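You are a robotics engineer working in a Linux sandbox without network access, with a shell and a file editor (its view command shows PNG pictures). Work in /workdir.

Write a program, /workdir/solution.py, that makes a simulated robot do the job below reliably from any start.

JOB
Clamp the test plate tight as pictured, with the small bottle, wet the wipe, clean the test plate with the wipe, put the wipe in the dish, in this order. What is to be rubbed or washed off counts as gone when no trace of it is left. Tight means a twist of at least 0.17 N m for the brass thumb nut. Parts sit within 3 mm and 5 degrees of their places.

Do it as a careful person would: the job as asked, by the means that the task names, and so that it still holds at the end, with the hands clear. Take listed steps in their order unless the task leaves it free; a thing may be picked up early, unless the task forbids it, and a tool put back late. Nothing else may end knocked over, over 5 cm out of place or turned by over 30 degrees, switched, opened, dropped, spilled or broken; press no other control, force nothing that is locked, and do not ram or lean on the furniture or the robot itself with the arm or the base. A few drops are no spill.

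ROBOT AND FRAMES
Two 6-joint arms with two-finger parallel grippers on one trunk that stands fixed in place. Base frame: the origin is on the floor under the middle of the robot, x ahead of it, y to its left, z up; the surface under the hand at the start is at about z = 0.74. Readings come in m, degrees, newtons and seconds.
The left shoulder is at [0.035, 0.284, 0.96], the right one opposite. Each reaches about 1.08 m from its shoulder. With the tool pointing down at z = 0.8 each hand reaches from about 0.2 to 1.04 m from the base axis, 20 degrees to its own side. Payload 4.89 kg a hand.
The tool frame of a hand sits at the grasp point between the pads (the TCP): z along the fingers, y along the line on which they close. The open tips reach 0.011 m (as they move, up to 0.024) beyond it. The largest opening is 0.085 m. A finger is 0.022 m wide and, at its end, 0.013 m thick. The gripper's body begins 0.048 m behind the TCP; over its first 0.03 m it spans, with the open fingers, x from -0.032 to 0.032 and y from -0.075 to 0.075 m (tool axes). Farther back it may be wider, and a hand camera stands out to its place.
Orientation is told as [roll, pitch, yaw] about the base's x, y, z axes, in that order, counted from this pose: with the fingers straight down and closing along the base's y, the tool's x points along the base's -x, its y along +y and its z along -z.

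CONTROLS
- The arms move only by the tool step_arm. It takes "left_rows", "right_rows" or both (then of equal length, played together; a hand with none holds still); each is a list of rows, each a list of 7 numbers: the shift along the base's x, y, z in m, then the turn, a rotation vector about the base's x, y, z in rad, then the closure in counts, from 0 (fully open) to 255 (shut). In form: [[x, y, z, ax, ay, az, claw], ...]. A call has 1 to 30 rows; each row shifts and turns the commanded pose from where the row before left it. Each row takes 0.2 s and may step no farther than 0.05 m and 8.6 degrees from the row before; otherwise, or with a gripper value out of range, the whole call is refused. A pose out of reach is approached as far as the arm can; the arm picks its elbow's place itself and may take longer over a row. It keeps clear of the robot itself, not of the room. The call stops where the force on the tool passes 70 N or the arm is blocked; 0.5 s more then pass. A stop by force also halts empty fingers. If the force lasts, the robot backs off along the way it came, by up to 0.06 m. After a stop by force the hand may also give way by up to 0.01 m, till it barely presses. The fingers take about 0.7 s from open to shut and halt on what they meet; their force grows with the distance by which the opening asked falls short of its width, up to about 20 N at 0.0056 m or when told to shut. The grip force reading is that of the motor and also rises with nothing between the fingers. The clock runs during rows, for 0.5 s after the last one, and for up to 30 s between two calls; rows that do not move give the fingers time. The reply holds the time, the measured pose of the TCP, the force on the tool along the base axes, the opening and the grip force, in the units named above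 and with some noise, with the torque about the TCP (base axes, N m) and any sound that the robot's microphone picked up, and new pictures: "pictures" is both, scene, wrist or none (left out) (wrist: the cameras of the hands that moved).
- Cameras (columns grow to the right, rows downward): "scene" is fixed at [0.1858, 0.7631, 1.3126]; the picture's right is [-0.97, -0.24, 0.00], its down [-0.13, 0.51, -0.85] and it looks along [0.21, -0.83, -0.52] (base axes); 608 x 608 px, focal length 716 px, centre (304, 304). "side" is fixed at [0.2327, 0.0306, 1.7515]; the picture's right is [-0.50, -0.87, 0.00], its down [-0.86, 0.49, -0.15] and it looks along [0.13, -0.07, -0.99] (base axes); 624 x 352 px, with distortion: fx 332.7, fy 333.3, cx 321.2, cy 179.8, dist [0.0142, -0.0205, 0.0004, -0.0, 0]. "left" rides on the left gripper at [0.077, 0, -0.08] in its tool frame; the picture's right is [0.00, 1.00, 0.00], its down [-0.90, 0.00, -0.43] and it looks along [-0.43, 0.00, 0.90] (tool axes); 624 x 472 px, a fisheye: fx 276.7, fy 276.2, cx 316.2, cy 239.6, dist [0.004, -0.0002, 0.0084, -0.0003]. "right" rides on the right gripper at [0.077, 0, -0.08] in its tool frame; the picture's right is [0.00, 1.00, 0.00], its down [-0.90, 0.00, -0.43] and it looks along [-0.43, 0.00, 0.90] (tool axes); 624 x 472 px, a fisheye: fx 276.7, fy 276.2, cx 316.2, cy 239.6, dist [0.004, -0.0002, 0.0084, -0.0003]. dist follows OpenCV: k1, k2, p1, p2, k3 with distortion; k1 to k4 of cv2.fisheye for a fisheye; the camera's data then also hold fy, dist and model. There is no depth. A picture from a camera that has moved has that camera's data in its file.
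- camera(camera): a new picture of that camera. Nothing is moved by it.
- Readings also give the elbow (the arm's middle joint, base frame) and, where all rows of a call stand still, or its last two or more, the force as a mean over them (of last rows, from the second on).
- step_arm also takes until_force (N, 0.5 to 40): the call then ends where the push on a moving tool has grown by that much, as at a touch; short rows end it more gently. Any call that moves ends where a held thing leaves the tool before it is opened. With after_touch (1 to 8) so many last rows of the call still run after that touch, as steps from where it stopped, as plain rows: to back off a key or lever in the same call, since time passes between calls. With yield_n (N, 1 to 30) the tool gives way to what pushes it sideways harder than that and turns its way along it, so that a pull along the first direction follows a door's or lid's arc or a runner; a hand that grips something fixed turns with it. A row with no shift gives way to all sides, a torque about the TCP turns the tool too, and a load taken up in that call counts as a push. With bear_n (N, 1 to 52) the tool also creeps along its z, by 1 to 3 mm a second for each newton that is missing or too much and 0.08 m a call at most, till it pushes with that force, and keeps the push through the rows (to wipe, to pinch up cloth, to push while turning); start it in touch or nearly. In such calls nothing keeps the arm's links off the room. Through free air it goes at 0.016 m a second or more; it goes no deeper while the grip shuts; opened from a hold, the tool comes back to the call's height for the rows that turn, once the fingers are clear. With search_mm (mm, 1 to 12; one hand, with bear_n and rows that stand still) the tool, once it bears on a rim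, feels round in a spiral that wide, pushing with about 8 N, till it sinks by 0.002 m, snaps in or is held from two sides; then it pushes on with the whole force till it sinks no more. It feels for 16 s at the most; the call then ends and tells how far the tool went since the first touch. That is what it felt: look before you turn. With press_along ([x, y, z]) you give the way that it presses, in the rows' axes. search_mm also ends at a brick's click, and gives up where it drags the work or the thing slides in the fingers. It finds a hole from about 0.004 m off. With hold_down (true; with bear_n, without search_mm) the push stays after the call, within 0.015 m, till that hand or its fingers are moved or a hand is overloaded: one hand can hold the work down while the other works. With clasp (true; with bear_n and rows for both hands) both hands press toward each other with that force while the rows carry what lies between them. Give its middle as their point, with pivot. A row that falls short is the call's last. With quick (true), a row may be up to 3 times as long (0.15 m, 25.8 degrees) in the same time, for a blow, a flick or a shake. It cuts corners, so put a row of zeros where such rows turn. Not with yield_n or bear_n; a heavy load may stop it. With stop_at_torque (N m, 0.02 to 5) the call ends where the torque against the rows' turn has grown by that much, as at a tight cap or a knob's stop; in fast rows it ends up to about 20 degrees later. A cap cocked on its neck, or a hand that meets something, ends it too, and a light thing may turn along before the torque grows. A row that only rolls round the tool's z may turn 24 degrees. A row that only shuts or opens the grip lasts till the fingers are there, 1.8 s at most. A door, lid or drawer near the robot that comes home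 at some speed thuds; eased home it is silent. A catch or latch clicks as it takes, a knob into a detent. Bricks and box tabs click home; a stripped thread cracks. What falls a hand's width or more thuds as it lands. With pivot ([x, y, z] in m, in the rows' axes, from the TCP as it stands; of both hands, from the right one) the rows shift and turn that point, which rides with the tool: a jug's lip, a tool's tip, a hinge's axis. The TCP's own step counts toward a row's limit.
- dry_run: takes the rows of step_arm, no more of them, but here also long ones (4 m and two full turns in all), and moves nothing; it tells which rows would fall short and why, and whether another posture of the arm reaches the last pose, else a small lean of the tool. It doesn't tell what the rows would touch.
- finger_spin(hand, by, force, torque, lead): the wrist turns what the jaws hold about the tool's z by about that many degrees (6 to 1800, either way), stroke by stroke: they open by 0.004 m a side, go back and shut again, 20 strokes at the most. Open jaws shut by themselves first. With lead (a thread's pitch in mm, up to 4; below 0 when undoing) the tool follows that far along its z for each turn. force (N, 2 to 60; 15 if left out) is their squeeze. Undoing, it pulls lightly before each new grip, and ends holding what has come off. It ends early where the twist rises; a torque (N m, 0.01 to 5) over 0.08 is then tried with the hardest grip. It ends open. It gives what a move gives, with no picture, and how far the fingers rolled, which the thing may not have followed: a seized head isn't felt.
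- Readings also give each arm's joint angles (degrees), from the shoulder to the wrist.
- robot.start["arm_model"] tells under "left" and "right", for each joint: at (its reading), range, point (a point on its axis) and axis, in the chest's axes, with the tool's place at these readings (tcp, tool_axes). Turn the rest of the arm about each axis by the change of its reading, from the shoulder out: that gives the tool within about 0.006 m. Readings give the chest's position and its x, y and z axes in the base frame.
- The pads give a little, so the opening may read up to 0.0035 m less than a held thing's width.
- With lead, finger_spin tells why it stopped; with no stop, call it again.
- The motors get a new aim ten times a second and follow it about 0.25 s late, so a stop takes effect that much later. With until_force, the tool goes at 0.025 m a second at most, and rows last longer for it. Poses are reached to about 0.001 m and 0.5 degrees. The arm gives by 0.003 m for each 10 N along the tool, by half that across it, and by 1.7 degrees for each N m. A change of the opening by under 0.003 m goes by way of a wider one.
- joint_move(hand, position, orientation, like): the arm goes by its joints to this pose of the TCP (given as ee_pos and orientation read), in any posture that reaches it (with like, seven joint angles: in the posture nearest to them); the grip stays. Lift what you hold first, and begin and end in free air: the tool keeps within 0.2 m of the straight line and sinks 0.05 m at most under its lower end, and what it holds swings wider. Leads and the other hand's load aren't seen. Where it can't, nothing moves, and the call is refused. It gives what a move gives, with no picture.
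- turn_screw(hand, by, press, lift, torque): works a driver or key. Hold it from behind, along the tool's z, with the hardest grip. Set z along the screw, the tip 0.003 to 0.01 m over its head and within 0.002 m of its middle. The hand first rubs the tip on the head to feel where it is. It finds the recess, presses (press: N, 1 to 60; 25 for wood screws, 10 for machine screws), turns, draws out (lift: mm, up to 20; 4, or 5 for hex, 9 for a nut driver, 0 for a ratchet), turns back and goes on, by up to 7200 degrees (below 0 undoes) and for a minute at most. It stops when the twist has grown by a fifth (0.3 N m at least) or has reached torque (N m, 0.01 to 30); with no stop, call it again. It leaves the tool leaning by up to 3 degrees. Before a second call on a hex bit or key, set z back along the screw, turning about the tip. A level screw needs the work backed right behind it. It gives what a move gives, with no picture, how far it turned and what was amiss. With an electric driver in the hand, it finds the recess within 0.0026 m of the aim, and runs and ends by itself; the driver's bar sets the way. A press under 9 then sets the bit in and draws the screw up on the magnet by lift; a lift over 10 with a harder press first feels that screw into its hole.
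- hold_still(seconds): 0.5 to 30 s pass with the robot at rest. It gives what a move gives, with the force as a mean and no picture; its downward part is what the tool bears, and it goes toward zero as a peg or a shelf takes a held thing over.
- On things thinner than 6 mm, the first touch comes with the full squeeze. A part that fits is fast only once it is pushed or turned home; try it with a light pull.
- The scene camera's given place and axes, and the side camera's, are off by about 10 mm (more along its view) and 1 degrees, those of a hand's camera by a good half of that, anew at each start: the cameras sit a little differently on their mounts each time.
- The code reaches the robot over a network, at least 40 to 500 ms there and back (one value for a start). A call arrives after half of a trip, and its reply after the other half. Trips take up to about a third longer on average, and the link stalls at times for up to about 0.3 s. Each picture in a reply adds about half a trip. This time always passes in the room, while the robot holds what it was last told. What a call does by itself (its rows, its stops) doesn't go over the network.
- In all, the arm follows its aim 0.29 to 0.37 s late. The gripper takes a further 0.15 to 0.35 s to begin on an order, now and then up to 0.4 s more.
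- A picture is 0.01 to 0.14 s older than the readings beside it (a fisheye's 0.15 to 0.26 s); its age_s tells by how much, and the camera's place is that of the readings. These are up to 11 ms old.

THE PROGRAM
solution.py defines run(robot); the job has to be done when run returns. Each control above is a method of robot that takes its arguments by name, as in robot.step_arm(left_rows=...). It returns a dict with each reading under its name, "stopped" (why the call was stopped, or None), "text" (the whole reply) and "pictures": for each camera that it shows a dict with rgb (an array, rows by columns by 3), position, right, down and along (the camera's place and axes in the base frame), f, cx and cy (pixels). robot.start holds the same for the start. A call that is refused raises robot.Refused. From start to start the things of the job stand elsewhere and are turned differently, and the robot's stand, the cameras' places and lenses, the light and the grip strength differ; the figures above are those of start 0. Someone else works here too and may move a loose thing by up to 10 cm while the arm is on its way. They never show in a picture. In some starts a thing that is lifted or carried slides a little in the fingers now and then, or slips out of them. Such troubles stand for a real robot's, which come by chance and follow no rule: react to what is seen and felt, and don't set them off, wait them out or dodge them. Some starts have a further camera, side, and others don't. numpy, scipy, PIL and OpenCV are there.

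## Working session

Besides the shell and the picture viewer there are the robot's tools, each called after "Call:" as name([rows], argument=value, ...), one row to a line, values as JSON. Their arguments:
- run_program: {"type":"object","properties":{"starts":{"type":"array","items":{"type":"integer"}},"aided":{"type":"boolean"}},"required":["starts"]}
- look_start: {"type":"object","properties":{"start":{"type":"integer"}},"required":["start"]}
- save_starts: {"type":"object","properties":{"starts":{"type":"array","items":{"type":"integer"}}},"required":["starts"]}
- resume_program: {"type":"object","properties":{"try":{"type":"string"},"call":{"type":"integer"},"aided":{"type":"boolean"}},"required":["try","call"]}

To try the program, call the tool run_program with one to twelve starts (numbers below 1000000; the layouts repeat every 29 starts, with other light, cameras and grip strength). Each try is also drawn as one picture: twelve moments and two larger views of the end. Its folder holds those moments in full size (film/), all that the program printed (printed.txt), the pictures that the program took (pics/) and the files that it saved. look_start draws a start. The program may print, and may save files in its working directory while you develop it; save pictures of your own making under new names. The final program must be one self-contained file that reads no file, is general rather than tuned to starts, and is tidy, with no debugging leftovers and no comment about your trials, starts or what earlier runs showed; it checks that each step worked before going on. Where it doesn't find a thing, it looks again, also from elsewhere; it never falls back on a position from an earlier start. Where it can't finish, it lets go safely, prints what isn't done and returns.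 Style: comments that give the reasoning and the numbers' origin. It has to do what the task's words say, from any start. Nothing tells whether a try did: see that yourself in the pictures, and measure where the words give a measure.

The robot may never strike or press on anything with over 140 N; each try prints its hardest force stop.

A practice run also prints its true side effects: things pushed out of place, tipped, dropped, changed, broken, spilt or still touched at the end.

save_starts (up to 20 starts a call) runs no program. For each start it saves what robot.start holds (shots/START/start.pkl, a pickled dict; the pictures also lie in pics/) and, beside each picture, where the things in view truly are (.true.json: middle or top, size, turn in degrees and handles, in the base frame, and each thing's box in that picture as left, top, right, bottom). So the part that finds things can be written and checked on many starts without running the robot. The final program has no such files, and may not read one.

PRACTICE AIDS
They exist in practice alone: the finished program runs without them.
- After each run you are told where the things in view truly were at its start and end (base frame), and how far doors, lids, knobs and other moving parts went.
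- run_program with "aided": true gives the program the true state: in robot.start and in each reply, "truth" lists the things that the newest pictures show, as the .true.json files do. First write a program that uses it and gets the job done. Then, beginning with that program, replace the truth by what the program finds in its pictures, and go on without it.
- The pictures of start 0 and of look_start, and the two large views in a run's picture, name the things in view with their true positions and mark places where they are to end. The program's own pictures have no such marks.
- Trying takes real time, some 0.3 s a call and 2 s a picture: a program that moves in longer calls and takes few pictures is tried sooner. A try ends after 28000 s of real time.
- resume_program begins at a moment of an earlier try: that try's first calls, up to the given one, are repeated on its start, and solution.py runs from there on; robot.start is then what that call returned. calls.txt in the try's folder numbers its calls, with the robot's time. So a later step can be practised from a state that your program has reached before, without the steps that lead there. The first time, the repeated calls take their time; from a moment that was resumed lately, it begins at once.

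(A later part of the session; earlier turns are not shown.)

```bash
cd /workdir; cat src/h.py
```

```text
# ---------------------------------------------------------------- the job

PLATE_TOP = BASE_TOP + SHEET
NUT_SEAT = PLATE_TOP + 0.013
# Where the wipe is laid on the plate: midway between the bars, at the end that has no smear.
WIPE_REST = (-0.005, 0.098)


class Job(Pouring):

    def __init__(self, robot):
        super().__init__(robot)
        self.lookouts, self.spots, self.patch, self.rubs = [], None, None, 0

    # ----- the plate and the bars

    def wedge(self):
        """How far the plate reaches under the base, and a frame on that part whose x points the way out."""
        u, v = np.mgrid[-0.1:0.101:0.002, -0.075:0.076:0.002]
        sheet, ways = place(self.plate.frame, np.stack([u, v, 0 * u], -1).reshape(-1, 3)), []
        for yaw, length, width in ((0, 0.1, 0.135), (90, 0.135, 0.1), (180, 0.1, 0.135), (270, 0.135, 0.1)):
            x, y, z = local(self.on_base(0, 0, 0, yaw), sheet).T
            under = (abs(y) < width + 0.001) & (x < length + 0.001) & (z < BASE_TOP / 2)
            if not under.any():
                return 0, None
            ways.append((length + 0.001 - x[under].min(), self.on_base(0, 0, 0, yaw) @ frame(length, y[under].mean())))
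        return min(ways, key=lambda way: way[0])

    def free_plate(self):
        """A plate that is wedged under the base can't be lifted, and its lip slips out of a pull.

        Under fingertips that press on it and draw outward it creeps, about 1 mm in each call.
        """
        plate, deepest = self.plate, np.inf
        while True:
            depth, out = self.wedge()
            print(f"DBG wedge {depth:.4f}")
            if depth <= 0:
                return
            if depth > deepest:
                raise Trouble("the plate doesn't come out from under the base")
            deepest, options = depth - 0.001, []
            around = self.blocks(plate) + plate.blocks()[1:]
            for x, y, yaw in itertools.product(np.arange(0.025, 0.16, 0.01), np.arange(-0.08, 0.09, 0.01), (0, 180)):
                leg = [pose_of(out @ frame(x + more, y, tip_depth(0), yaw)) for more in (0, 0.04)]
                if np.all(abs(local(plate.frame, [pose[:3] for pose in leg])[:, :2]) < (0.087, 0.062)):
                    if self.room_at(leg, gripper_balls(0), around) > 0.004:
                        # In line with the wedged part, lest the plate turn, and far out, where it lies highest.
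                        options += [(20 * abs(y) - 3 * x + hand.arm.strain(leg[0]), hand, [leg], None)
                                    for hand in self.hands]
            legs, _ = self.choose(options)
            if legs is None:
                raise Trouble("no place to draw the plate out by")
            hand, way = self.hand, [*out[:3, 0], 0, 0, 0]
            self.travel(raised(legs[0][0], 0.012), claw=255)
            hand.lower(0.02, force=4, pace=0.002)
            # The first 9 mm take up the arm's give; the rest keeps the fingertips just sliding.
            for pace in [0.0003] + [0.0001] * min(10, int(depth / 0.001) + 2):
                hand.play([np.multiply(way, pace)] * 30, bear_n=50, hold_down=True)
            print("DBG drag", hand.reply[hand.side + "_ft_force"], hand.pose.round(4))
            hand.lift(0.04, pace=0.01)
            self.check(plate, self.look_down(plate.frame, 0.17, [hand]), 0.05)

    def mount(self, thing, grips, seats, anchor, entry, depth, enough, opening=None):
        """Put a part on one of its seats (poses on the base), unless it is there; gives that seat's frame."""
        def endings(grip):
            return [(0, [pose_of(self.on_base(*seat) @ grip)], seat) for seat in seats]

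        self.locate(thing)
        seat = self.on_base(*seats[0])
        if apart(thing.frame, seat) > 0.002 or abs(wrap(yaw_of(thing.frame) - yaw_of(seat), thing.period)) > 2:
            grip, release, _, chosen = self.plan(thing, grips, endings)
            self.pick(thing, grip, release)
            seat = self.on_base(*chosen)
            self.thread(seat, anchor, entry - chosen[2], depth, enough)
            self.let_go(seat, opening)
        return seat

    def confirm(self, thing, seat):
        """See from above that a part lies on its seat."""
        self.check(thing, self.look_down(seat, 0.13), 0.002)
        if abs(wrap(yaw_of(thing.frame) - yaw_of(seat), thing.period)) > 2:
            raise Trouble(f"the {thing.name} lies askew")

    def mount_plate(self):
        """The plate goes on first, holes over the studs and lip to the back; it is carried by the lip."""
        self.locate(self.plate)
        self.free_plate()
        grips = [(15 * abs(x), frame(x, 0.075, 0.0275, yaw), SHEET) for x in (0, -0.02, 0.02) for yaw in (0, 180)]
        seat = self.mount(self.plate, grips, [(0, 0, BASE_TOP, -90)], (0, STUD_X, 0), STUD_TOP, 0.023, 0.012)
        self.confirm(self.plate, seat)

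    def press_home(self, bar, seat, force):
        """Press on a bar's middle, feel that it lies on the plate, and see that it is in its place."""
        turn = wrap(self.hand.pose[3] - yaw_of(seat))
        if self.press(seat @ frame(z=bar.size[2], yaw=180 * (abs(turn) > 90)), force) > 0.0025:
            bar.lose(seat)
            raise Trouble(f"the {bar.name} doesn't go down")
        self.confirm(bar, seat)

    def mount_head_bar(self):
        """A finger lands on the plate's lip when the bar is 9 mm down the studs; it is pushed the rest."""
        grips = [(15 * abs(x), frame(x, 0, 0.0295, yaw), 0.022) for x in (0, -0.015, 0.015) for yaw in (0, 180)]
        seats = [(STUD_X, 0, PLATE_TOP, yaw) for yaw in (90, -90)]
        seat = self.mount(self.head_bar, grips, seats, (0, 0, 0), STUD_TOP, 0.012, 0.005, 0.029)
        self.press_home(self.head_bar, seat, 8)

    def mount_tail_bar(self):
        """Held 20 mm off its middle, so that the camera sees the near end; then pressed till it clicks."""
        grips = [(0, frame(-0.02 * np.cos(np.radians(yaw)), 0, 0.028, yaw), 0.018) for yaw in (0, 180)]
        seats = [(PIN_X, 0, PLATE_TOP, yaw) for yaw in (90, -90)]
        seat = self.mount(self.tail_bar, grips, seats, (0, 0, 0), PIN_TOP, 0.013, 0.006, 0.028)
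        self.press_home(self.tail_bar, seat, 20)
        print("DBG sounds", self.hand.sounds)

    # ----- the nuts

    def spins(self, stud, height):
        """The ways to stand over a stud, each with the half turn that finger_spin sweeps."""
        poses = [pose_of(stud @ frame(z=height, yaw=yaw)) for yaw in range(-180, 180, 15)]
        return [(0, [pose, pose + [0, 0, 0, 8, 0], pose - [0, 0, 0, 190, 0]], None) for pose in poses]

    def start_nut(self, nut, y):
        """Set a nut on a stud's tip and keep hold of it; gives the yaw at which spinning begins."""
        # Held by its upper 9 mm, so that the fingertips later pass over the plate's lip.
        grips = [(0, frame(z=0.03, yaw=yaw), 0.025) for yaw in range(-180, 180, 15)]
        spins = self.spins(self.on_base(STUD_X, y, NUT_SEAT), 0.036)
        grip, opening, leg, _ = self.plan(nut, grips, lambda grip: spins)
        self.pick(nut, grip, opening)
        seat = frame(*self.on_base(STUD_X, y, NUT_SEAT)[:3, 3], leg[0][3] + yaw_of(self.hand.hold))
        # The thread may catch at the first touch, so a nut that rests on the tip is not lifted again.
        self.thread(seat, (0, 0, 0), STUD_TOP - NUT_SEAT, 0.003, -0.002)
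        nut.frame, self.hand.load = seat @ frame(z=STUD_TOP - NUT_SEAT - 0.001), None
        return leg[0][3]

    def see_nut(self, nut, stud, view):
        """Measure how high a nut stands on this stud; its frame becomes None if it isn't there."""
        F, quality = fit(nut.edges, stud @ frame(z=0.0035), [view], [0.0003, 0.0003, 0.005], 0.006)
        print(f"DBG nut q={quality:.2f} {(local(stud, F[:3, 3]) * 1e3).round(2)}")
        nut.frame = F if quality > 0.6 else None

    def over_nut(self, nut, stud, yaw):
        """Come over a nut on its stud, measure how high it stands, and go down round it."""
        hand = self.hand
        self.travel(np.r_[stud[:2, 3], stud[2, 3] + 0.055, yaw, 0], claw=claw_for(0.037), look=True)
        self.see_nut(nut, stud, self.last_view())
        if nut.frame is None:
            nut.lose(stud)
            raise Trouble("the nut is not on its stud")
        height = nut.frame[2, 3] - stud[2, 3]
        hand.move(at_height(hand.pose, stud[2, 3] + max(height + 0.028, 0.033)), pace=0.008)
        return height

    def fasten(self, y):
        """Set a nut on a stud and turn it till it is tight."""
        stud = self.on_base(STUD_X, y, NUT_SEAT)
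        # One that has slipped out of the fingers may have stayed on the stud.
        for nut in self.nuts:
            if nut.hint is not None and apart(nut.hint, stud) < 0.02:
                self.see_nut(nut, stud, self.look_down(stud, 0.08))
        self.locate(*self.nuts)
        nut = min((nut for nut in self.nuts if apart(nut.frame, self.on_base(STUD_X, -y)) > 0.003),
                  key=lambda nut: apart(nut.frame, stud) * (1 + 4 * self.whim * self.dice.random()))
        if apart(nut.frame, self.on_base(STUD_X, y)) > 0.003:
            yaw = self.start_nut(nut, y)
        else:
            legs, _ = self.choose([(0, hand, [leg], None) for hand in self.hands
                                   for _, leg, _ in self.spins(self.on_base(STUD_X, y, NUT_SEAT), 0.036)
                                   if self.room_at(leg, gripper_balls(0.037), self.tall_blocks()[1:]) > 0.003])
            if legs is None:
                raise Trouble("no way to turn the nut")
            yaw = legs[0][0][3]
            self.over_nut(nut, self.on_base(STUD_X, y, NUT_SEAT), yaw)
        hand, stud = self.hand, self.on_base(STUD_X, y, NUT_SEAT)
        for turn in (720, 1080, 1080, 720, 720):
            # An M6 thread has a pitch of 1 mm; 0.25 N m leaves a margin over the 0.17 asked for.
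            before = nut.frame[2, 3] - stud[2, 3]
            hand.note(self.robot.finger_spin(hand=hand.side, by=turn, lead=1.0, torque=0.25))
            hand.forget_aim()
            hand.claw, hand.release, tight = claw_for(0.037), None, "torque asked" in (hand.reply["stopped"] or "")
            print("DBG spin", hand.reply["stopped"], hand.reply.get("fingers rolled"), hand.reply.get("strokes"), hand.pose.round(4), hand.grip)
            height = self.over_nut(nut, stud, yaw)
            if tight and height < 0.002:
                hand.lift(0.04)
                return
            if height > 0.002 and height > before - 0.0005:
                break
        raise Trouble("the nut doesn't run down")

    # ----- the wipe

    def post_lookouts(self):
        """Keep top views of the work place from two poses, with bare table where the flat wipe lies."""
        x, y = np.mgrid[-0.11:0.32:0.002, -0.29:0.25:0.002]
        self.spots, self.lookouts = place(self.base.frame, np.stack([x, y, 0 * x + 0.018], -1)), []
        places = [self.wipe.frame[:2, 3], self.on_base(*WIPE_REST)[:2, 3], self.dish.frame[:2, 3]]
        for middle, height in ((np.mean(places, 0), 0.33), (np.mean(places[1:], 0), 0.27)):
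            ground, _ = self.look_down(frame(*middle, TABLE), height, [self.hand]).colours(self.spots)
            ground[np.all(abs(local(self.wipe.frame, self.spots)[..., :2]) < 0.052, -1)] = 1
            self.lookouts.append((self.hand, self.hand.pose, ground))

    def see_wipe(self):
        """Once pinched, the wipe has no edges to fit; it is then found as a change in a lookout's view."""
        wipe = self.wipe
        if wipe in self.things:
            return self.locate(wipe)
        near = (wipe.hint if wipe.frame is None else wipe.frame)[:3, 3]
        for hand, pose, ground in self.lookouts:
            self.use(hand)
            self.travel(pose, claw=0, look=True)
            view = self.last_view()
            rgb, seen = view.colours(self.spots)
            patches = cloth_patches(rgb, ground, seen)
            DBG_save(rgb, ground, seen, patches)
            if patches:
                patch = min(patches, key=lambda p: np.linalg.norm(self.spots[p].mean(0) - near) - 1e-4 * p.sum())
                elsewhere = ~ndimage.binary_dilation(patch, iterations=12)
                ground[elsewhere], self.patch = rgb[elsewhere], self.spots[patch]
                if np.any(abs(local(self.base.frame, self.patch.mean(0))[:2]) > self.base.size[:2] / 2):
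                    # Off the base it lies 14 mm under the spots, farther along the camera's rays.
                    rays = self.patch - view.camera[:3, 3]
                    self.patch = self.patch - 0.014 * rays / rays[:, 2:]
                wipe.frame = frame(*self.patch.mean(0)[:2], TABLE, yaw_of(self.base.frame))
                print("DBG wipe", local(self.base.frame, wipe.frame[:3, 3]).round(4), [int(p.sum() * 0.04) for p in patches])
                return
        raise Trouble("the wipe is not to be seen")

    def wipe_grips(self):
        """Grips on the pinched wipe: across its waist, and as low as what lies under it allows."""
        grips, blocks = [], self.blocks()
        for yaw, x, spare in itertools.product(range(10, 360, 20), (0, -0.018, 0.018), (0.008, 0)):
            u, v, _ = local(self.wipe.frame @ frame(yaw=yaw), self.patch).T
            if (abs(u - x) < 0.014).sum() > 50:
                low, high = np.percentile(v[abs(u - x) < 0.014], (1, 99))
                width, grip = np.clip(high - low + spare, 0.03, 0.073), frame(yaw=yaw) @ frame(x, (low + high) / 2)
                closing = np.concatenate([carried(self.wipe.frame @ grip @ frame(z=tip_depth(o)), gripper_balls(o))
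                                          for o in np.linspace(0, width + 0.012, 5)])
                levels = (z for z in np.arange(0, 0.06, 0.002) if gap(closing + [0, 0, z, 0], blocks) > -0.0015)
                # A fingertip that lands on the cloth slides over it, so the wipe has to fit in.
                cost = 20 * (high - low + abs(x)) + 3 * (high - low > 0.072) - 50 * spare
                grips += [(cost + 100 * z, grip @ frame(z=z + tip_depth(width + 0.012)), width)
                          for z in itertools.islice(levels, 1)]
        return grips

    def take_wipe(self, goal, narrow=False):
        """Gather the wipe from its edges and lift it, with a grip that also fits at the goal frame.

        It doesn't fold up, so only the last 4 mm of the pads hold it.  That bears a straight
        move, but it works loose as the hand turns; so the hand keeps its yaw all the way.
        """
        wipe, flat, blocks = self.wipe, self.wipe in self.things, self.blocks(self.wipe, self.bottle)

        def endings(grip):
            pick = pose_of(wipe.frame @ grip)
            put = np.r_[goal[:3, 3] + [0, 0, 0.024], pick[3:]]
            cost = 2 * cramped(self.room_at([raised(put, 0.012)], gripper_balls(0.045), blocks))
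            # Pinched, it is longest along the hand's x, which had best lie along a narrow goal.
            cost += narrow * abs(wrap(pick[3] - yaw_of(goal), 180)) / 45
            return [(cost, [at_height(pick, HIGH), at_height(put, HIGH), put], None)]

        grips = [(0, frame(z=tip_depth(0.085) + 0.001, yaw=yaw), 0.079) for yaw in range(0, 360, 90)]
        grip, opening, _, _ = self.plan(wipe, grips if flat else self.wipe_grips(), endings)
        hand = self.hand
        if flat:
            self.post_lookouts()
            self.approach(wipe, grip, opening)
            self.things.remove(wipe)
        self.travel(raised(pose_of(wipe.frame @ grip), 0.016), claw=claw_for(opening))
        hand.lower(0.025, force=2)
        print("DBG tips", round((hand.frame[2, 3] - tip_depth(hand.opening) - TABLE) * 1e3, 1))
        hand.gather(0.022 if flat else 0.019)
        print("DBG gathered", hand.opening, hand.grip)
        wipe.frame = frame(*place(hand.frame, [0, 0, -tip_depth(0)]), yaw_of(hand.frame))
        hand.take(wipe)
        hand.lift(0.02, pace=0.008)
        print("DBG pinch", hand.opening, hand.grip)
        # The gathered cloth pushes back with 2 to 6 N; empty fingers read under 0.6.
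        if hand.grip < 0.8:
            hand.open()
            raise Trouble("the fingers have missed the wipe")

    def carry_wipe(self, goal):
        self.travel(np.r_[goal[:3, 3] + [0, 0, 0.045], self.hand.pose[3:]], pace=0.02)

    def drop_wipe(self, goal):
        """Lower the fingertips to the ground at the goal frame and let the wipe go there."""
        self.carry_wipe(goal)
        self.hand.lower(0.03, force=2)
        self.hand.lift(0.0015)
        self.let_go(goal, 0.045)

    def between_bars(self):
        x, y, _ = local(self.base.frame, self.wipe.frame[:3, 3])
        return self.wipe not in self.things and abs(x - WIPE_REST[0]) < 0.024 and abs(y) < 0.12

    def smear(self):
        """How much darker than the plate round it the darkest part of the smear is, as a logarithm.

        In the blue channel the print all but vanishes.  The light is fitted to a rim round the smear.
        """
        view = self.look_down(self.on_base(0, -0.01, PLATE_TOP), 0.14)
        u, v = np.mgrid[-0.038:0.066:0.001, -0.034:0.035:0.001]
        spots = place(self.on_base(0, 0, PLATE_TOP, -90), np.stack([u, v, 0 * u], -1))
        rgb, seen = view.colours(spots)
        # The wipe and its shadow are left out.
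        seen &= spatial.KDTree(self.patch[:, :2]).query(spots[..., :2])[0] > 0.015
        shade = np.log(ndimage.gaussian_filter(rgb[..., 2], 2) + 0.01)
        terms, rim = np.stack([u ** 0, u, v, u * u, u * v, v * v], -1), (abs(u - 0.01) > 0.043) | (abs(v) > 0.029)
        if seen[~rim].mean() < 0.8:
            return np.inf
        dark = np.zeros_like(shade)
        for _ in range(3):
            plain = rim & seen & (dark < 0.08)
            dark = terms @ np.linalg.lstsq(terms[plain], shade[plain], rcond=None)[0] - shade
        print("DBG smear", np.percentile(dark[seen & ~rim], [50, 90, 99]).round(3), seen.mean())
        return np.percentile(dark[seen & ~rim], 99)

    def rub(self):
        """Push the wipe to and fro with the shut fingertips; held between them, it wouldn't touch the plate."""
        ways = [[pose_of(self.on_base(WIPE_REST[0], y, PLATE_TOP + 0.024, yaw)) for y in (WIPE_REST[1], -0.07)]
                for yaw in (90, -90)]
        legs, _ = self.choose([(hand.arm.strain(leg[0]), hand, [leg], None) for leg in ways for hand in self.hands
                               if self.room_at(leg, gripper_balls(0), self.tall_blocks()[1:]) > 0.003])
        if legs is None:
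            raise Trouble("no way to rub the plate")
        hand = self.hand
        self.travel(np.r_[self.wipe.frame[:2, 3], raised(legs[0][0], 0.02)[2:]], claw=255)
        hand.lower(0.025, force=2, pace=0.002)
        # The smear is 0.045 m wide and the fingertips cover 0.026 m, hence three lanes.
        lanes = [[(x, 0.06), (x, -0.066), (x, 0.06)] for x in (0.011, -0.002, -0.015)]
        for lane in (*lanes[:2], lanes[2] + [WIPE_REST]):
            way = [np.r_[self.on_base(*spot)[:2, 3], hand.pose[2:]] for spot in lane]
            hand.play([np.zeros(6)] * 2 + hand.steps(way, 0.014, 5), bear_n=8)
        hand.lift(0.04, pace=0.01)
        self.wipe.frame = self.on_base(*WIPE_REST)

    def lay_wipe(self):
        """Lay the wipe on the plate, between the bars."""
        goal = self.on_base(*WIPE_REST, PLATE_TOP, 90)
        self.take_wipe(goal, narrow=True)
        self.drop_wipe(goal)
        self.see_wipe()
        if not self.between_bars():
            raise Trouble("the wipe is not on the plate")

    def clean_plate(self):
        """Rub till no smear is seen, and once more for what is too faint to see."""
        self.see_wipe()
        clean = 0
        while clean < 2:
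            if self.rubs == 6:
                print("Not sure: a trace of the smear may be left.")
                return
            if not self.between_bars():
                self.lay_wipe()
            self.rub()
            self.rubs += 1
            self.see_wipe()
            # The smear reads about 0.35, the clean plate 0.03.
            clean = clean + 1 if self.smear() < 0.07 else 0

    def in_dish(self):
        self.look_at(self.dish, 0.2)
        self.see_wipe()
        return np.all(abs(local(self.dish.frame, self.wipe.frame[:3, 3])[:2]) < 0.025)

    def stow_wipe(self):
        """Lay the wipe in the middle of the dish."""
        if not self.in_dish():
            self.take_wipe(self.dish.frame)
            self.carry_wipe(self.dish.frame)
            # From high up the camera sees most of the dish's rim beside the wipe.
            self.check(self.dish, self.look(at_height(self.hand.pose, HIGH), pace=0.02), 0.15)
            self.drop_wipe(self.dish.frame)
            if not self.in_dish():
                raise Trouble("the wipe is not in the dish")

    # ----- seeing it through

    def persist(self, step, attempts=6):
        """Do a step; after a trouble clear up, look anew and try another way.  Tells whether it got done."""
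        for attempt in range(attempts):
            self.whim = 0.25 * attempt
            try:
                if attempt:
                    self.recover()
                step()
                return True
            except (Trouble, self.robot.Refused) as trouble:
                print("Trouble:", trouble)
        return False


def run(robot):
    job = Job(robot)
    steps = {"find the things": job.get_acquainted,
             "put the plate on the studs": job.mount_plate,
             "put the silver bar on": job.mount_head_bar,
             "tighten the left nut": lambda: job.fasten(STUD_Y),
             "tighten the right nut": lambda: job.fasten(-STUD_Y),
             "click the red bar on": job.mount_tail_bar,
             "wet the wipe": job.wet_wipe,
             "clean the plate": job.clean_plate,
             "put the wipe in the dish": job.stow_wipe}
    left = list(itertools.dropwhile(lambda name: job.persist(steps[name]), steps))
    job.persist(job.recover)
    if not job.persist(job.return_bottle):
        left.append("put the bottle back")
    job.persist(job.park)
    print("Not done: " + "; ".join(left) if left else "Done.")
```

```bash
cd /workdir; cat src/g.py src/c.py
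```

```text
# ---------------------------------------------------------------- the bottle

NOZZLE = 0.153
# Round the body from the side, the fingers 30 degrees below level.  The hand can then turn the
# bottle over by pitching alone, and the camera under it passes 33 mm over the table.
SIDE_GRIP = frame(z=0.085, pitch=-60) @ frame(z=0.005)


class Pouring(Handling):
    """Moving the bottle, and wetting the wipe with it.  It is always set down turned as it was."""

    def __init__(self, robot):
        super().__init__(robot)
        self.shifted, self.dry, self.squirts = np.zeros(3), None, 0

    def bottle_spots(self, keep_clear, farthest=1.0):
        """Costs and frames of free spots on the table, those nearest to the bottle's own place first."""
        home = self.bottle.frame.copy()
        home[:3, 3] -= self.shifted
        around, spots = self.blocks(self.bottle), []
        for radius in (0, 0.015, 0.03, 0.06, 0.09, 0.12, 0.16, 0.2, 0.3):
            for turn in np.arange(0, 2 * np.pi, 0.02 / radius if radius else 7):
                F = frame(radius * np.cos(turn), radius * np.sin(turn)) @ home
                x, y, _ = local(self.base.frame, F[:3, 3])
                room = gap(carried(F, self.bottle.balls), around)
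                # Its foot stays on the table, whose edges run 0.11 m before the base's middle and 0.29 m to its right.
                if radius <= farthest and (radius == 0 or x > -0.08 and y > -0.26 and room > 0.006):
                    if room > -0.003 and gap(keep_clear, self.bottle.blocks(F)) > 0.012:
                        spots.append((3 * radius + 0.5 * (radius > 0.035) + 0.3 * cramped(room / 2), F))
        return sorted(spots, key=lambda spot: spot[0])[:25]

    def pours(self):
        """Costs and legs that turn the bottle over by 140 degrees, its nozzle staying over the wipe."""
        balls = np.r_[gripper_balls(0.05), carried(inv(SIDE_GRIP), self.bottle.balls[:-1])]
        around, out = self.blocks(self.bottle) + self.tall_blocks()[:1], []
        for yaw in range(-180, 180, 15):
            # The jet leaves aslant and lands 24 mm farther on.  The first pose stands back to see the wipe.
            over, leg = frame(*self.wipe.frame[:2, 3], TABLE, yaw) @ frame(-0.024), []
            for tilt, lowest in ((0, 0.225), (30, 0.19), (60, 0.15), (90, 0.1), (115, 0.06), (140, 0.038)):
                pose = pose_of(over @ frame(0 if tilt else -0.02, 0, lowest, 0, tilt) @ frame(z=-NOZZLE) @ SIDE_GRIP)
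                more = [z for z in (0, 0.01, 0.02, 0.04) if gap(swept([raised(pose, z)], balls), around) > 0.015]
                leg += [raised(pose, z) for z in more[:1]]
            if len(leg) == 6 and gap(swept(leg, balls), around) > 0.008:
                out.append((30 * more[0], leg))
        return out

    def squeeze(self, force):
        """Tighten the grip on the bottle to this force.  The pads meet it at 110 counts; the motor heeds steps of 2."""
        hand = self.hand
        while hand.grip < force and hand.claw < 134:
            hand.play([np.zeros(6)] * 3, [hand.claw + 2] * 3)
            print("DBG squeeze", hand.claw, hand.grip, self.strength)

    def grasp_bottle(self, half):
        """Close on the bottle with 9 N or more, lest it swing; if asked, with just half the strength.

        The grip rises in tenths of the strength up to six tenths, then in fifths.  Five tenths
        thus leave one small step for the squirt.  At times they are skipped; then it starts anew.
        """
        hand, force = self.hand, max(9, 0.45 * self.strength)
        hand.close([90, 110])
        self.squeeze(force)
        skipped = hand.claw
        for less in (1, 2, 3, 1, 2, 3):
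            if not half or hand.grip < max(0.55 * self.strength, 13):
                break
            hand.set_claw(110)
            hand.play(np.zeros((3, 6)), [skipped - less] * 3)
            print("DBG squeeze", hand.claw, hand.grip, self.strength)
            self.squeeze(force)

    def take_bottle(self, spots, pours=((0, None),)):
        """Choose a hand, a side, a way to pour and a spot, and pick up the bottle; gives the last two."""
        bottle, options = self.bottle, []
        around, fingers = self.blocks(bottle), gripper_balls(0.085)
        for side in range(-180, 180, 15):
            grip = frame(yaw=side) @ SIDE_GRIP

            def reach_in(cost, F):
                leg = [pose_of(F @ grip @ frame(z=back)) for back in (0.08, 0)]
                room = self.room_at(leg, fingers, around + bottle.blocks(F))
                return [(cost + cramped(room), leg, F)] if room > 0.001 else []

            # The open lid must not hang down into the wipe: it takes up to 20 mm more if it points ahead.
            # Pointing back, it comes close to the hand.
            lid, lid_back = np.clip(np.cos(np.radians([side, side + 180])), 0, 1)
            for cost, take, _ in reach_in(0.3 * lid_back, bottle.frame):
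                puts = sorted((put for spot in spots for put in reach_in(*spot)), key=lambda put: put[0])[:4]
                for (more, put, F), (most, pour), hand in itertools.product(puts, pours, self.hands):
                    pour = pour and [raised(pose, 0.02 * lid) for pose in pour]
                    legs = [take] + ([pour + pour[-2::-1]] if pour else []) + [put[::-1]]
                    strain = sum(hand.arm.strain(leg[0]) for leg in legs) / 2
                    total = cost + more + most + strain + (0.6 * lid if pour else 0)
                    options.append((total, hand, legs, (pour, F)))
        legs, choice = self.choose(options, [bottle])
        if legs is None:
            raise Trouble("no way to take the bottle")
        print(f"DBG plan bottle {self.hand.side}", *[leg[0].round(3) for leg in legs])
        hand, (before, grip) = self.hand, legs[0]
        self.travel(before, claw=0, look=True)
        self.see_cap()
        hand.move(grip, pace=0.015)
        self.grasp_bottle(half=choice[0] is not None)
        print(f"DBG grasp {hand.claw} {hand.opening} {hand.grip}")
        if abs(hand.opening - 0.049) > 0.004 or hand.grip < 6:
            bottle.lose(bottle.frame)
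            raise Trouble("the bottle is not between the fingers")
        hand.take(bottle)
        hand.lift(0.02, pace=0.008)
        return choice

    def see_cap(self):
        """From the side, the cap shows if the bottle stands upright where it should."""
        view = self.last_view()
        s, h = np.meshgrid(np.arange(-0.027, 0.028, 0.002), np.arange(0.135, 0.144, 0.002))
        facing = frame(*self.bottle.frame[:3, 3], self.hand.pose[3])
        navy = navy_tone(view.colours(place(facing, np.stack([0 * s, s, h], -1)))[0])
        inside, beside = navy[abs(s) < 0.011].mean(), navy[abs(s) > 0.021].mean()
        print(f"DBG cap {inside:.2f} {beside:.2f}")
        if inside < 0.6 or beside > 0.55:
            self.bottle.lose(self.bottle.frame)
            raise Trouble("the bottle is not where it should be")

    def put_bottle(self, F):
        """Set the bottle down, and keep count of how far this program has moved it in all."""
        self.shifted += F[:3, 3] - self.bottle.frame[:3, 3]
        self.bottle.frame = F
        self.set_down(F)
        self.look_at(self.bottle, 0.26)
        self.shifted += self.bottle.frame[:3, 3] - F[:3, 3]

    def shift_bottle(self, needed):
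        """Move the bottle out of the balls that a hand needs, and at once out of the way of the nuts."""
        self.look_at(self.bottle, 0.26)
        spin = carried(self.base.frame, np.array([(STUD_X, y, 0.13, 0.1) for y in (-STUD_Y, STUD_Y)]))
        spots = self.bottle_spots(np.r_[needed, spin]) + [(cost + 0.7, F) for cost, F in self.bottle_spots(needed)]
        self.put_bottle(self.take_bottle(spots)[1])

    def return_bottle(self):
        if np.linalg.norm(self.shifted) > 0.035:
            self.look_at(self.bottle, 0.26)
            self.put_bottle(self.take_bottle(self.bottle_spots(np.zeros((1, 4)), 0.035))[1])

    def wipe_colours(self, view):
        """The colours of those spots on the flat wipe that a picture shows."""
        u, v = np.mgrid[-0.03:0.031:0.004, -0.03:0.031:0.004]
        rgb, seen = view.colours(place(self.wipe.frame, np.stack([u, v, 0 * u + 0.004], -1)))
        if seen.mean() < 0.3:
            raise Trouble("the wipe is out of sight")
        return rgb[seen]

    def squirt(self):
        """Turn the bottle over above the wipe and squeeze it one step harder.

        It gives 1.25 ml for each newton more, so 2.5 to 5 ml, and the wipe holds 5.
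        """
        self.look_at(self.bottle, 0.26)
        self.look_at(self.wipe, 0.22)
        over_wipe = carried(self.wipe.frame, np.array([(0, 0, 0.1, 0.065)]))
        spots = self.bottle_spots(over_wipe, 0.035) + self.bottle_spots(over_wipe)
        pour, spot = self.take_bottle(spots, self.pours())
        hand = self.hand
        self.travel(pour[0], look=True, pace=0.025)
        # From here the wipe is often overexposed, which takes away a third of its tone.
        print("DBG cover", grey_tone(self.wipe_colours(self.last_view())).mean(), len(self.wipe_colours(self.last_view())))
        if np.mean(grey_tone(self.wipe_colours(self.last_view())) > 0.3) < 0.85:
            raise Trouble("the wipe is not under the bottle")
        hand.move(*pour[1:], pace=0.025)
        self.squeeze(max(hand.grip + 0.03 * self.strength, 0.55 * self.strength))
        self.squirts += 1
        hand.move(*pour[-2::-1], pace=0.025)
        self.put_bottle(spot)

    def wipe_shade(self, hands=None):
        """How bright the darker part of the wipe is, compared with the table."""
        shades = self.wipe_colours(self.look_at(self.wipe, 0.22, hands)).mean(1)
        print("DBG shades from above", self.hand.side, np.percentile(shades, [10, 25, 50, 75, 90]).round(2))
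        return np.percentile(shades, 25)

    def wet_wipe(self):
        """Wet the wipe, and see with the same camera that it has turned darker; soaked, it is so by 30 %."""
        self.dry = self.dry or (self.wipe_shade(), self.hand)
        while not self.squirts or self.wipe_shade([self.dry[1]]) > 0.95 * self.dry[0]:
            if self.squirts == 3:
                raise Trouble("the wipe stays dry")
            self.squirt()


# ---------------------------------------------------------------- the things of the job

class Thing:
    """A thing with its frame at the middle of its underside and x along its length.

    size is its box, tone tells from table-balanced colours how much a spot looks like it,
    edges are fitted to pictures, and blocks (middle, half sizes, rounding) stand for it when
    the hand has to keep clear.  period is the turn after which it looks the same (0: round).
    """

    def __init__(self, name, size, tone, edges, period, blocks=None, level=None):
        self.name, self.size, self.tone, self.edges, self.period = name, np.array(size), tone, edges, period
        self.shape = blocks or [((0, 0, size[2] / 2), self.size / 2, 0.0)]
        self.level = size[2] * 0.7 if level is None else level
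        self.balls = np.array([(*np.add(middle, p), radius) for middle, half, radius in self.shape for p in
                               itertools.product(*(np.linspace(-h, h, int(np.ceil(h / 0.01)) + 1) for h in half))])
        self.frame, self.hint = None, None

    def lose(self, near):
        """The thing's place is no longer known; it is likely to be near this frame."""
        self.frame, self.hint = None, frame(*near[:2, 3], TABLE)

    def blocks(self, F=None):
        F = self.frame if F is None else F
        return [] if F is None else [(F @ frame(*middle), half, radius) for middle, half, radius in self.shape]

    def template(self, u, v):
        """The tone expected at these spots: 1 on the thing, 0 in a rim round it, else nan."""
        if self.period:
            outside = np.maximum(abs(u) - self.size[0] / 2, abs(v) - self.size[1] / 2)
        else:
            outside = np.hypot(u, v) - self.size[0] / 2
        return np.where(outside < 0.012, 1 - ramp(outside, -0.001, 0.003), np.nan)

    def settle(self, F, views, blockers, reach=0.007):
        """Fit the thing where it rests, level and at the height of F; gives its frame and the fit's quality."""
        return fit(self.edges, F, views, [0.01, 0.01, 0, 0, 0, 0.1 * bool(self.period)], reach, blockers)


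class Bottle(Thing):
    """It is found by its blue cap; x points the way that the open lid hangs."""

    def settle(self, F, views, blockers, reach=0.007):
        # From above the cap's top stands out; from aside, the foot of its wall.
        tops = circle(0, 0, 0.016, 0.147, CAP, 40)
        F, quality = max((fit(edges, F, views, [0.01, 0.01], reach, blockers) for edges in (self.edges, tops)),
                         key=lambda result: result[1])
        # The lid is a blue disc of the same size, but only the cap has the white shoulder all round it.
        shoulder = top_view(grey_tone, views, place(F, circle(0, 0, 0.02, 0.123, ANY)[None, :, :3]), [])
        return self.turn_to_lid(F, views), quality * np.nan_to_num(shoulder, nan=0.8).mean() ** 2

    @staticmethod
    def turn_to_lid(F, views):
        """Turn the frame so that x points where the lid, a disc leaning 50 degrees, is seen."""
        disc = place(frame(0.031, 0, 0.162, pitch=-50), circle(0, 0, 0.012, 0, ANY, 16)[:, :3])
        turns = np.arange(0, 360, 4)
        tone = top_view(navy_tone, views, np.array([place(F @ frame(yaw=turn), disc) for turn in turns]), [])
        score = ndimage.gaussian_filter1d(np.nan_to_num(tone, nan=0.3).mean(1), 3, mode="wrap")
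        return F @ frame(yaw=turns[score.argmax()])


class Plate(Thing):
    """The plate looks pale, with two blue pictures and a step wedge that tell its turn."""

    def template(self, u, v):
        tone = 0.35 * super().template(u, v)
        tone[(abs(abs(u) - 0.045) < 0.041) & (abs(v - 0.001) < 0.0335)] = 1
        tone[(abs(u + 0.02) < 0.024) & (abs(v + 0.0415) < 0.005)] = 1
        tone[np.hypot(u - 0.046, v - 0.003) < 0.031] = 0.55
        tone[(v > -0.018) & (abs(u + 0.046) < 0.5 * (0.022 - v))] = 0.4
        return tone


def chroma(rgb, weights):
    """A colour difference with the brightness divided out, so that shadows don't count."""
    return rgb @ np.array(weights, np.float32) / (rgb.mean(-1) + 0.02)


# The limits lie between the table (0) and the things: bare metal and white cloth read about
# 0.25 on BLUE, the print and the cap 0.5 to 1, the red bar 1.2 on RED, brass 1 on YELLOW.
def grey_tone(rgb):
    return ramp(chroma(rgb, BLUE), 0.04, 0.16)


def print_tone(rgb):
    return ramp(chroma(rgb, BLUE), 0.0, 0.75)


def red_tone(rgb):
    return ramp(chroma(rgb, RED), 0.35, 0.8)


def brass_tone(rgb):
    return ramp(chroma(rgb, YELLOW), 0.12, 0.45) * (1 - red_tone(rgb))


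def navy_tone(rgb):
    return ramp(chroma(rgb, BLUE), 0.36, 0.54) * (1 - ramp(rgb[..., 1], 0.75, 0.9))


def dark_tone(rgb):
    return 1 - ramp(rgb.mean(-1), 0.6, 0.85)


BASE_TOP, SHEET = 0.016, 0.0006
STUD_X, STUD_Y, STUD_TOP = 0.054, 0.060, 0.037
PIN_X, PIN_TOP = -0.063, 0.0275
CAP = (-1, 0, 0.7)  # blue, and darker than the white shoulder
HOLE = (0.5, 0, -1)  # a hole is darker or, with the table behind it, less blue than the metal


def make_base():
    studs = [((STUD_X, y, STUD_TOP / 2), (0, 0, STUD_TOP / 2 - 0.003), 0.003) for y in (-STUD_Y, STUD_Y)]
    pins = [((PIN_X, y, PIN_TOP / 2), (0, 0, PIN_TOP / 2 - 0.003), 0.003) for y in (-0.11, 0.11)]
    # The foot lies in its own shadow, so only the rounded top edges are used.
    edges = rectangle(-0.1003, 0.1003, -0.1353, 0.1353, BASE_TOP, DARK, wall=np.nan, fillet=0.0025)
    return Thing("base", (0.2, 0.27, BASE_TOP), dark_tone, edges, 180,
                 [((0, 0, BASE_TOP / 2), (0.1, 0.135, BASE_TOP / 2), 0)] + studs + pins, BASE_TOP)


def make_plate():
    # The lip stands along the +y edge, next to the holes.
    edges = np.concatenate([rectangle(x0, x1, -0.0327, 0.0343, SHEET, BLUE, 0.003)
                            for x0, x1 in ((-0.086, -0.004), (0.004, 0.086))])
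    edges = edges[(abs(edges[:, 0] - 0.046) > 0.021) | (edges[:, 4] < 0.5)]  # the flower reaches the rim
    wedge = rectangle(-0.06, 0.0035, -0.0466, -0.0367, SHEET, BLUE, 0.003)
    rim = rectangle(-0.1, 0.1, -0.075, 0.075, SHEET, BLUE, 0.008)
    edges = np.concatenate([edges, wedge[wedge[:, 4] < -0.5], rim[rim[:, 4] < 0.5]]
                           + [circle(x, STUD_X, 0.0036, SHEET, HOLE, 16) for x in (-STUD_Y, STUD_Y)])
    return Plate("plate", (0.2, 0.15, 0.018), print_tone, edges, 360,
                 [((0, 0, 0), (0.1, 0.075, SHEET / 2), 0), ((0, 0.075, 0.009), (0.1, SHEET / 2, 0.009), 0)], SHEET)


def make_head_bar():
    # Its side walls mirror the table, so the top edges count from every side.
    edges = np.concatenate([rectangle(-0.095, 0.095, -0.011, 0.011, 0.013, ANY)]
                           + [circle(x, 0, 0.0034, 0.013, DARK, 20) for x in (-STUD_Y, STUD_Y)])
    return Thing("silver bar", (0.19, 0.022, 0.013), grey_tone, edges, 180)


def make_tail_bar():
    return Thing("red bar", (0.24, 0.018, 0.015), red_tone,
                 rectangle(-0.1198, 0.1198, -0.0088, 0.0088, 0.015, RED, wall=0.015), 180)


def make_nut():
    # A knurled disc on a narrower collar.
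    edges = np.r_[circle(0, 0, 0.0122, 0.0142, YELLOW, 40, wall=0.0102), circle(0, 0, 0.0038, 0.0142, DARK, 16)]
    return Thing("nut", (0.025, 0.025, 0.015), brass_tone, edges, 0, [((0, 0, 0.0075), (0, 0, 0), 0.0125)])


def make_bottle():
    blocks = [((0, 0, 0.06), (0, 0, 0.05), 0.025), ((0, 0, 0.137), (0, 0, 0), 0.02),
              ((0.031, 0, 0.162), (0, 0, 0), 0.019)]
    return Bottle("bottle", (0.034, 0.034, 0.175), navy_tone,
                  circle(0, 0, 0.016, 0.147, CAP, 40, wall=0.017), 0, blocks, 0.141)


def make_wipe():
    return Thing("wipe", (0.076, 0.076, 0.005), grey_tone,
                 rectangle(-0.038, 0.038, -0.038, 0.038, 0.005, BLUE, wall=0.003), 90)


def make_dish():
    walls = [((x * 0.061, y * 0.051, 0.011), (0.004 if x else 0.065, 0.004 if y else 0.055, 0.011), 0)
             for x, y in ((1, 0), (-1, 0), (0, 1), (0, -1))]
    return Thing("dish", (0.13, 0.11, 0.022), grey_tone,
                 rectangle(-0.065, 0.065, -0.055, 0.055, 0.022, BLUE, wall=np.nan), 180, walls)


# ---------------------------------------------------------------- searching

def top_view(tone, views, points, blockers):
    """The mean tone over the views at a grid of world points; nan where none sees them."""
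    total, weights = 0.0, 0.0
    for view in views:
        rgb, seen = view.colours(points)
        seen &= ~hidden(points.reshape(-1, 3), view.camera[:3, 3], blockers).reshape(seen.shape)
        # Flat views smear whatever has height, so steep ones count most; under 20 degrees not at all.
        ray = view.camera[:3, 3] - points
        steep = ray[..., 2] / np.linalg.norm(ray, axis=-1)
        weight = np.where(seen & (steep > 0.34), steep ** 8, 0)
        total, weights = total + weight * tone(rgb), weights + weight
    return np.where(weights > 0, total / (weights + 1e-12), np.nan)


def likely_places(thing, views, area, blockers, cell, doubtful=None):
    """Slide and turn the thing's template over a top view; gives the three best (score, frame).

    area is a frame on the surface and the x and y limits of the search in it.  Where
    doubtful(x, y) is true, bare table doesn't count against the thing.
    """
    F, (x0, x1), (y0, y1) = area
    x, y = np.meshgrid(np.arange(x0, x1, cell), np.arange(y0, y1, cell), indexing="ij")
    tone = top_view(thing.tone, views, place(F, np.stack([x, y, 0 * x + thing.level], -1)), blockers)
    if doubtful:
        tone[doubtful(x, y) & (tone < 0.15)] = np.nan
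    seen = np.isfinite(tone).astype(np.float32)
    tone = np.nan_to_num(tone).astype(np.float32)
    half = int(np.hypot(*thing.size[:2]) / 2 / cell) + 6
    a, b = np.mgrid[-half:half + 1, -half:half + 1] * cell

    def correlate(image, kernel):
        return cv2.filter2D(image, -1, kernel.astype(np.float32), borderType=cv2.BORDER_CONSTANT)

    turns = np.arange(0, thing.period or 1, 4)
    scores = []
    for turn in np.radians(turns):
        t = thing.template(a * np.cos(turn) + b * np.sin(turn), b * np.cos(turn) - a * np.sin(turn))
        w = np.isfinite(t) / np.isfinite(t).sum()
        variance, t = np.nanvar(t), np.nan_to_num(t)
        error = correlate(tone ** 2, w) - 2 * correlate(tone, w * t) + correlate(seen, w * t * t)
        # 1 is a perfect match and 0 no better than a plain surface; what is hidden proves nothing.
        match = 1 - error / np.maximum(correlate(seen, w), 0.05) / variance
        scores.append(match * np.sqrt(abs(correlate(seen, t / t.sum()))))
    scores, out = np.array(scores), []
    for _ in range(3):
        k, i, j = np.unravel_index(scores.argmax(), scores.shape)
        out.append((scores[k, i, j], F @ frame(x[i, j], y[i, j], 0, turns[k])))
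        alike = abs(wrap(turns - turns[k], thing.period or 360)) < 30
        scores[alike, max(i - 6, 0):i + 7, max(j - 6, 0):j + 7] = -1
    return out


def cloth_patches(rgb, ground, seen):
    """Masks of the patches of cloth colour in a top view (2 mm cells) where it differs from an earlier one.

    The colour alone won't do: metal has much the same.  The wipe covers 30 to 58 square cm.
    """
    rgb, ground = (ndimage.gaussian_filter(image, (1, 1, 0)) for image in (rgb, ground))
    mask = seen & (abs(rgb - ground).max(-1) > 0.04) & (abs(chroma(rgb, BLUE) - 0.19) < 0.1) & (rgb.mean(-1) > 0.55)
    mask = ndimage.binary_closing(ndimage.binary_opening(mask, iterations=2), iterations=4)
    labels, count = ndimage.label(ndimage.binary_fill_holes(mask))
    return [labels == k + 1 for k in range(count) if 8 < (labels == k + 1).sum() * 0.04 < 80]


def search(thing, views, area, blockers, cell=0.003, doubtful=None):
    """How well the thing's look and edges match the views at best (0: nowhere), and its frame there."""
    best = 0.0, None
    for score, F in likely_places(thing, views, area, blockers, cell, doubtful):
        if score > 0.35:
            F, quality = thing.settle(F, views, blockers, 2.5 * cell)
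            if quality > 0.3 and score * quality > best[0]:
                best = score * quality, F
    return best
```

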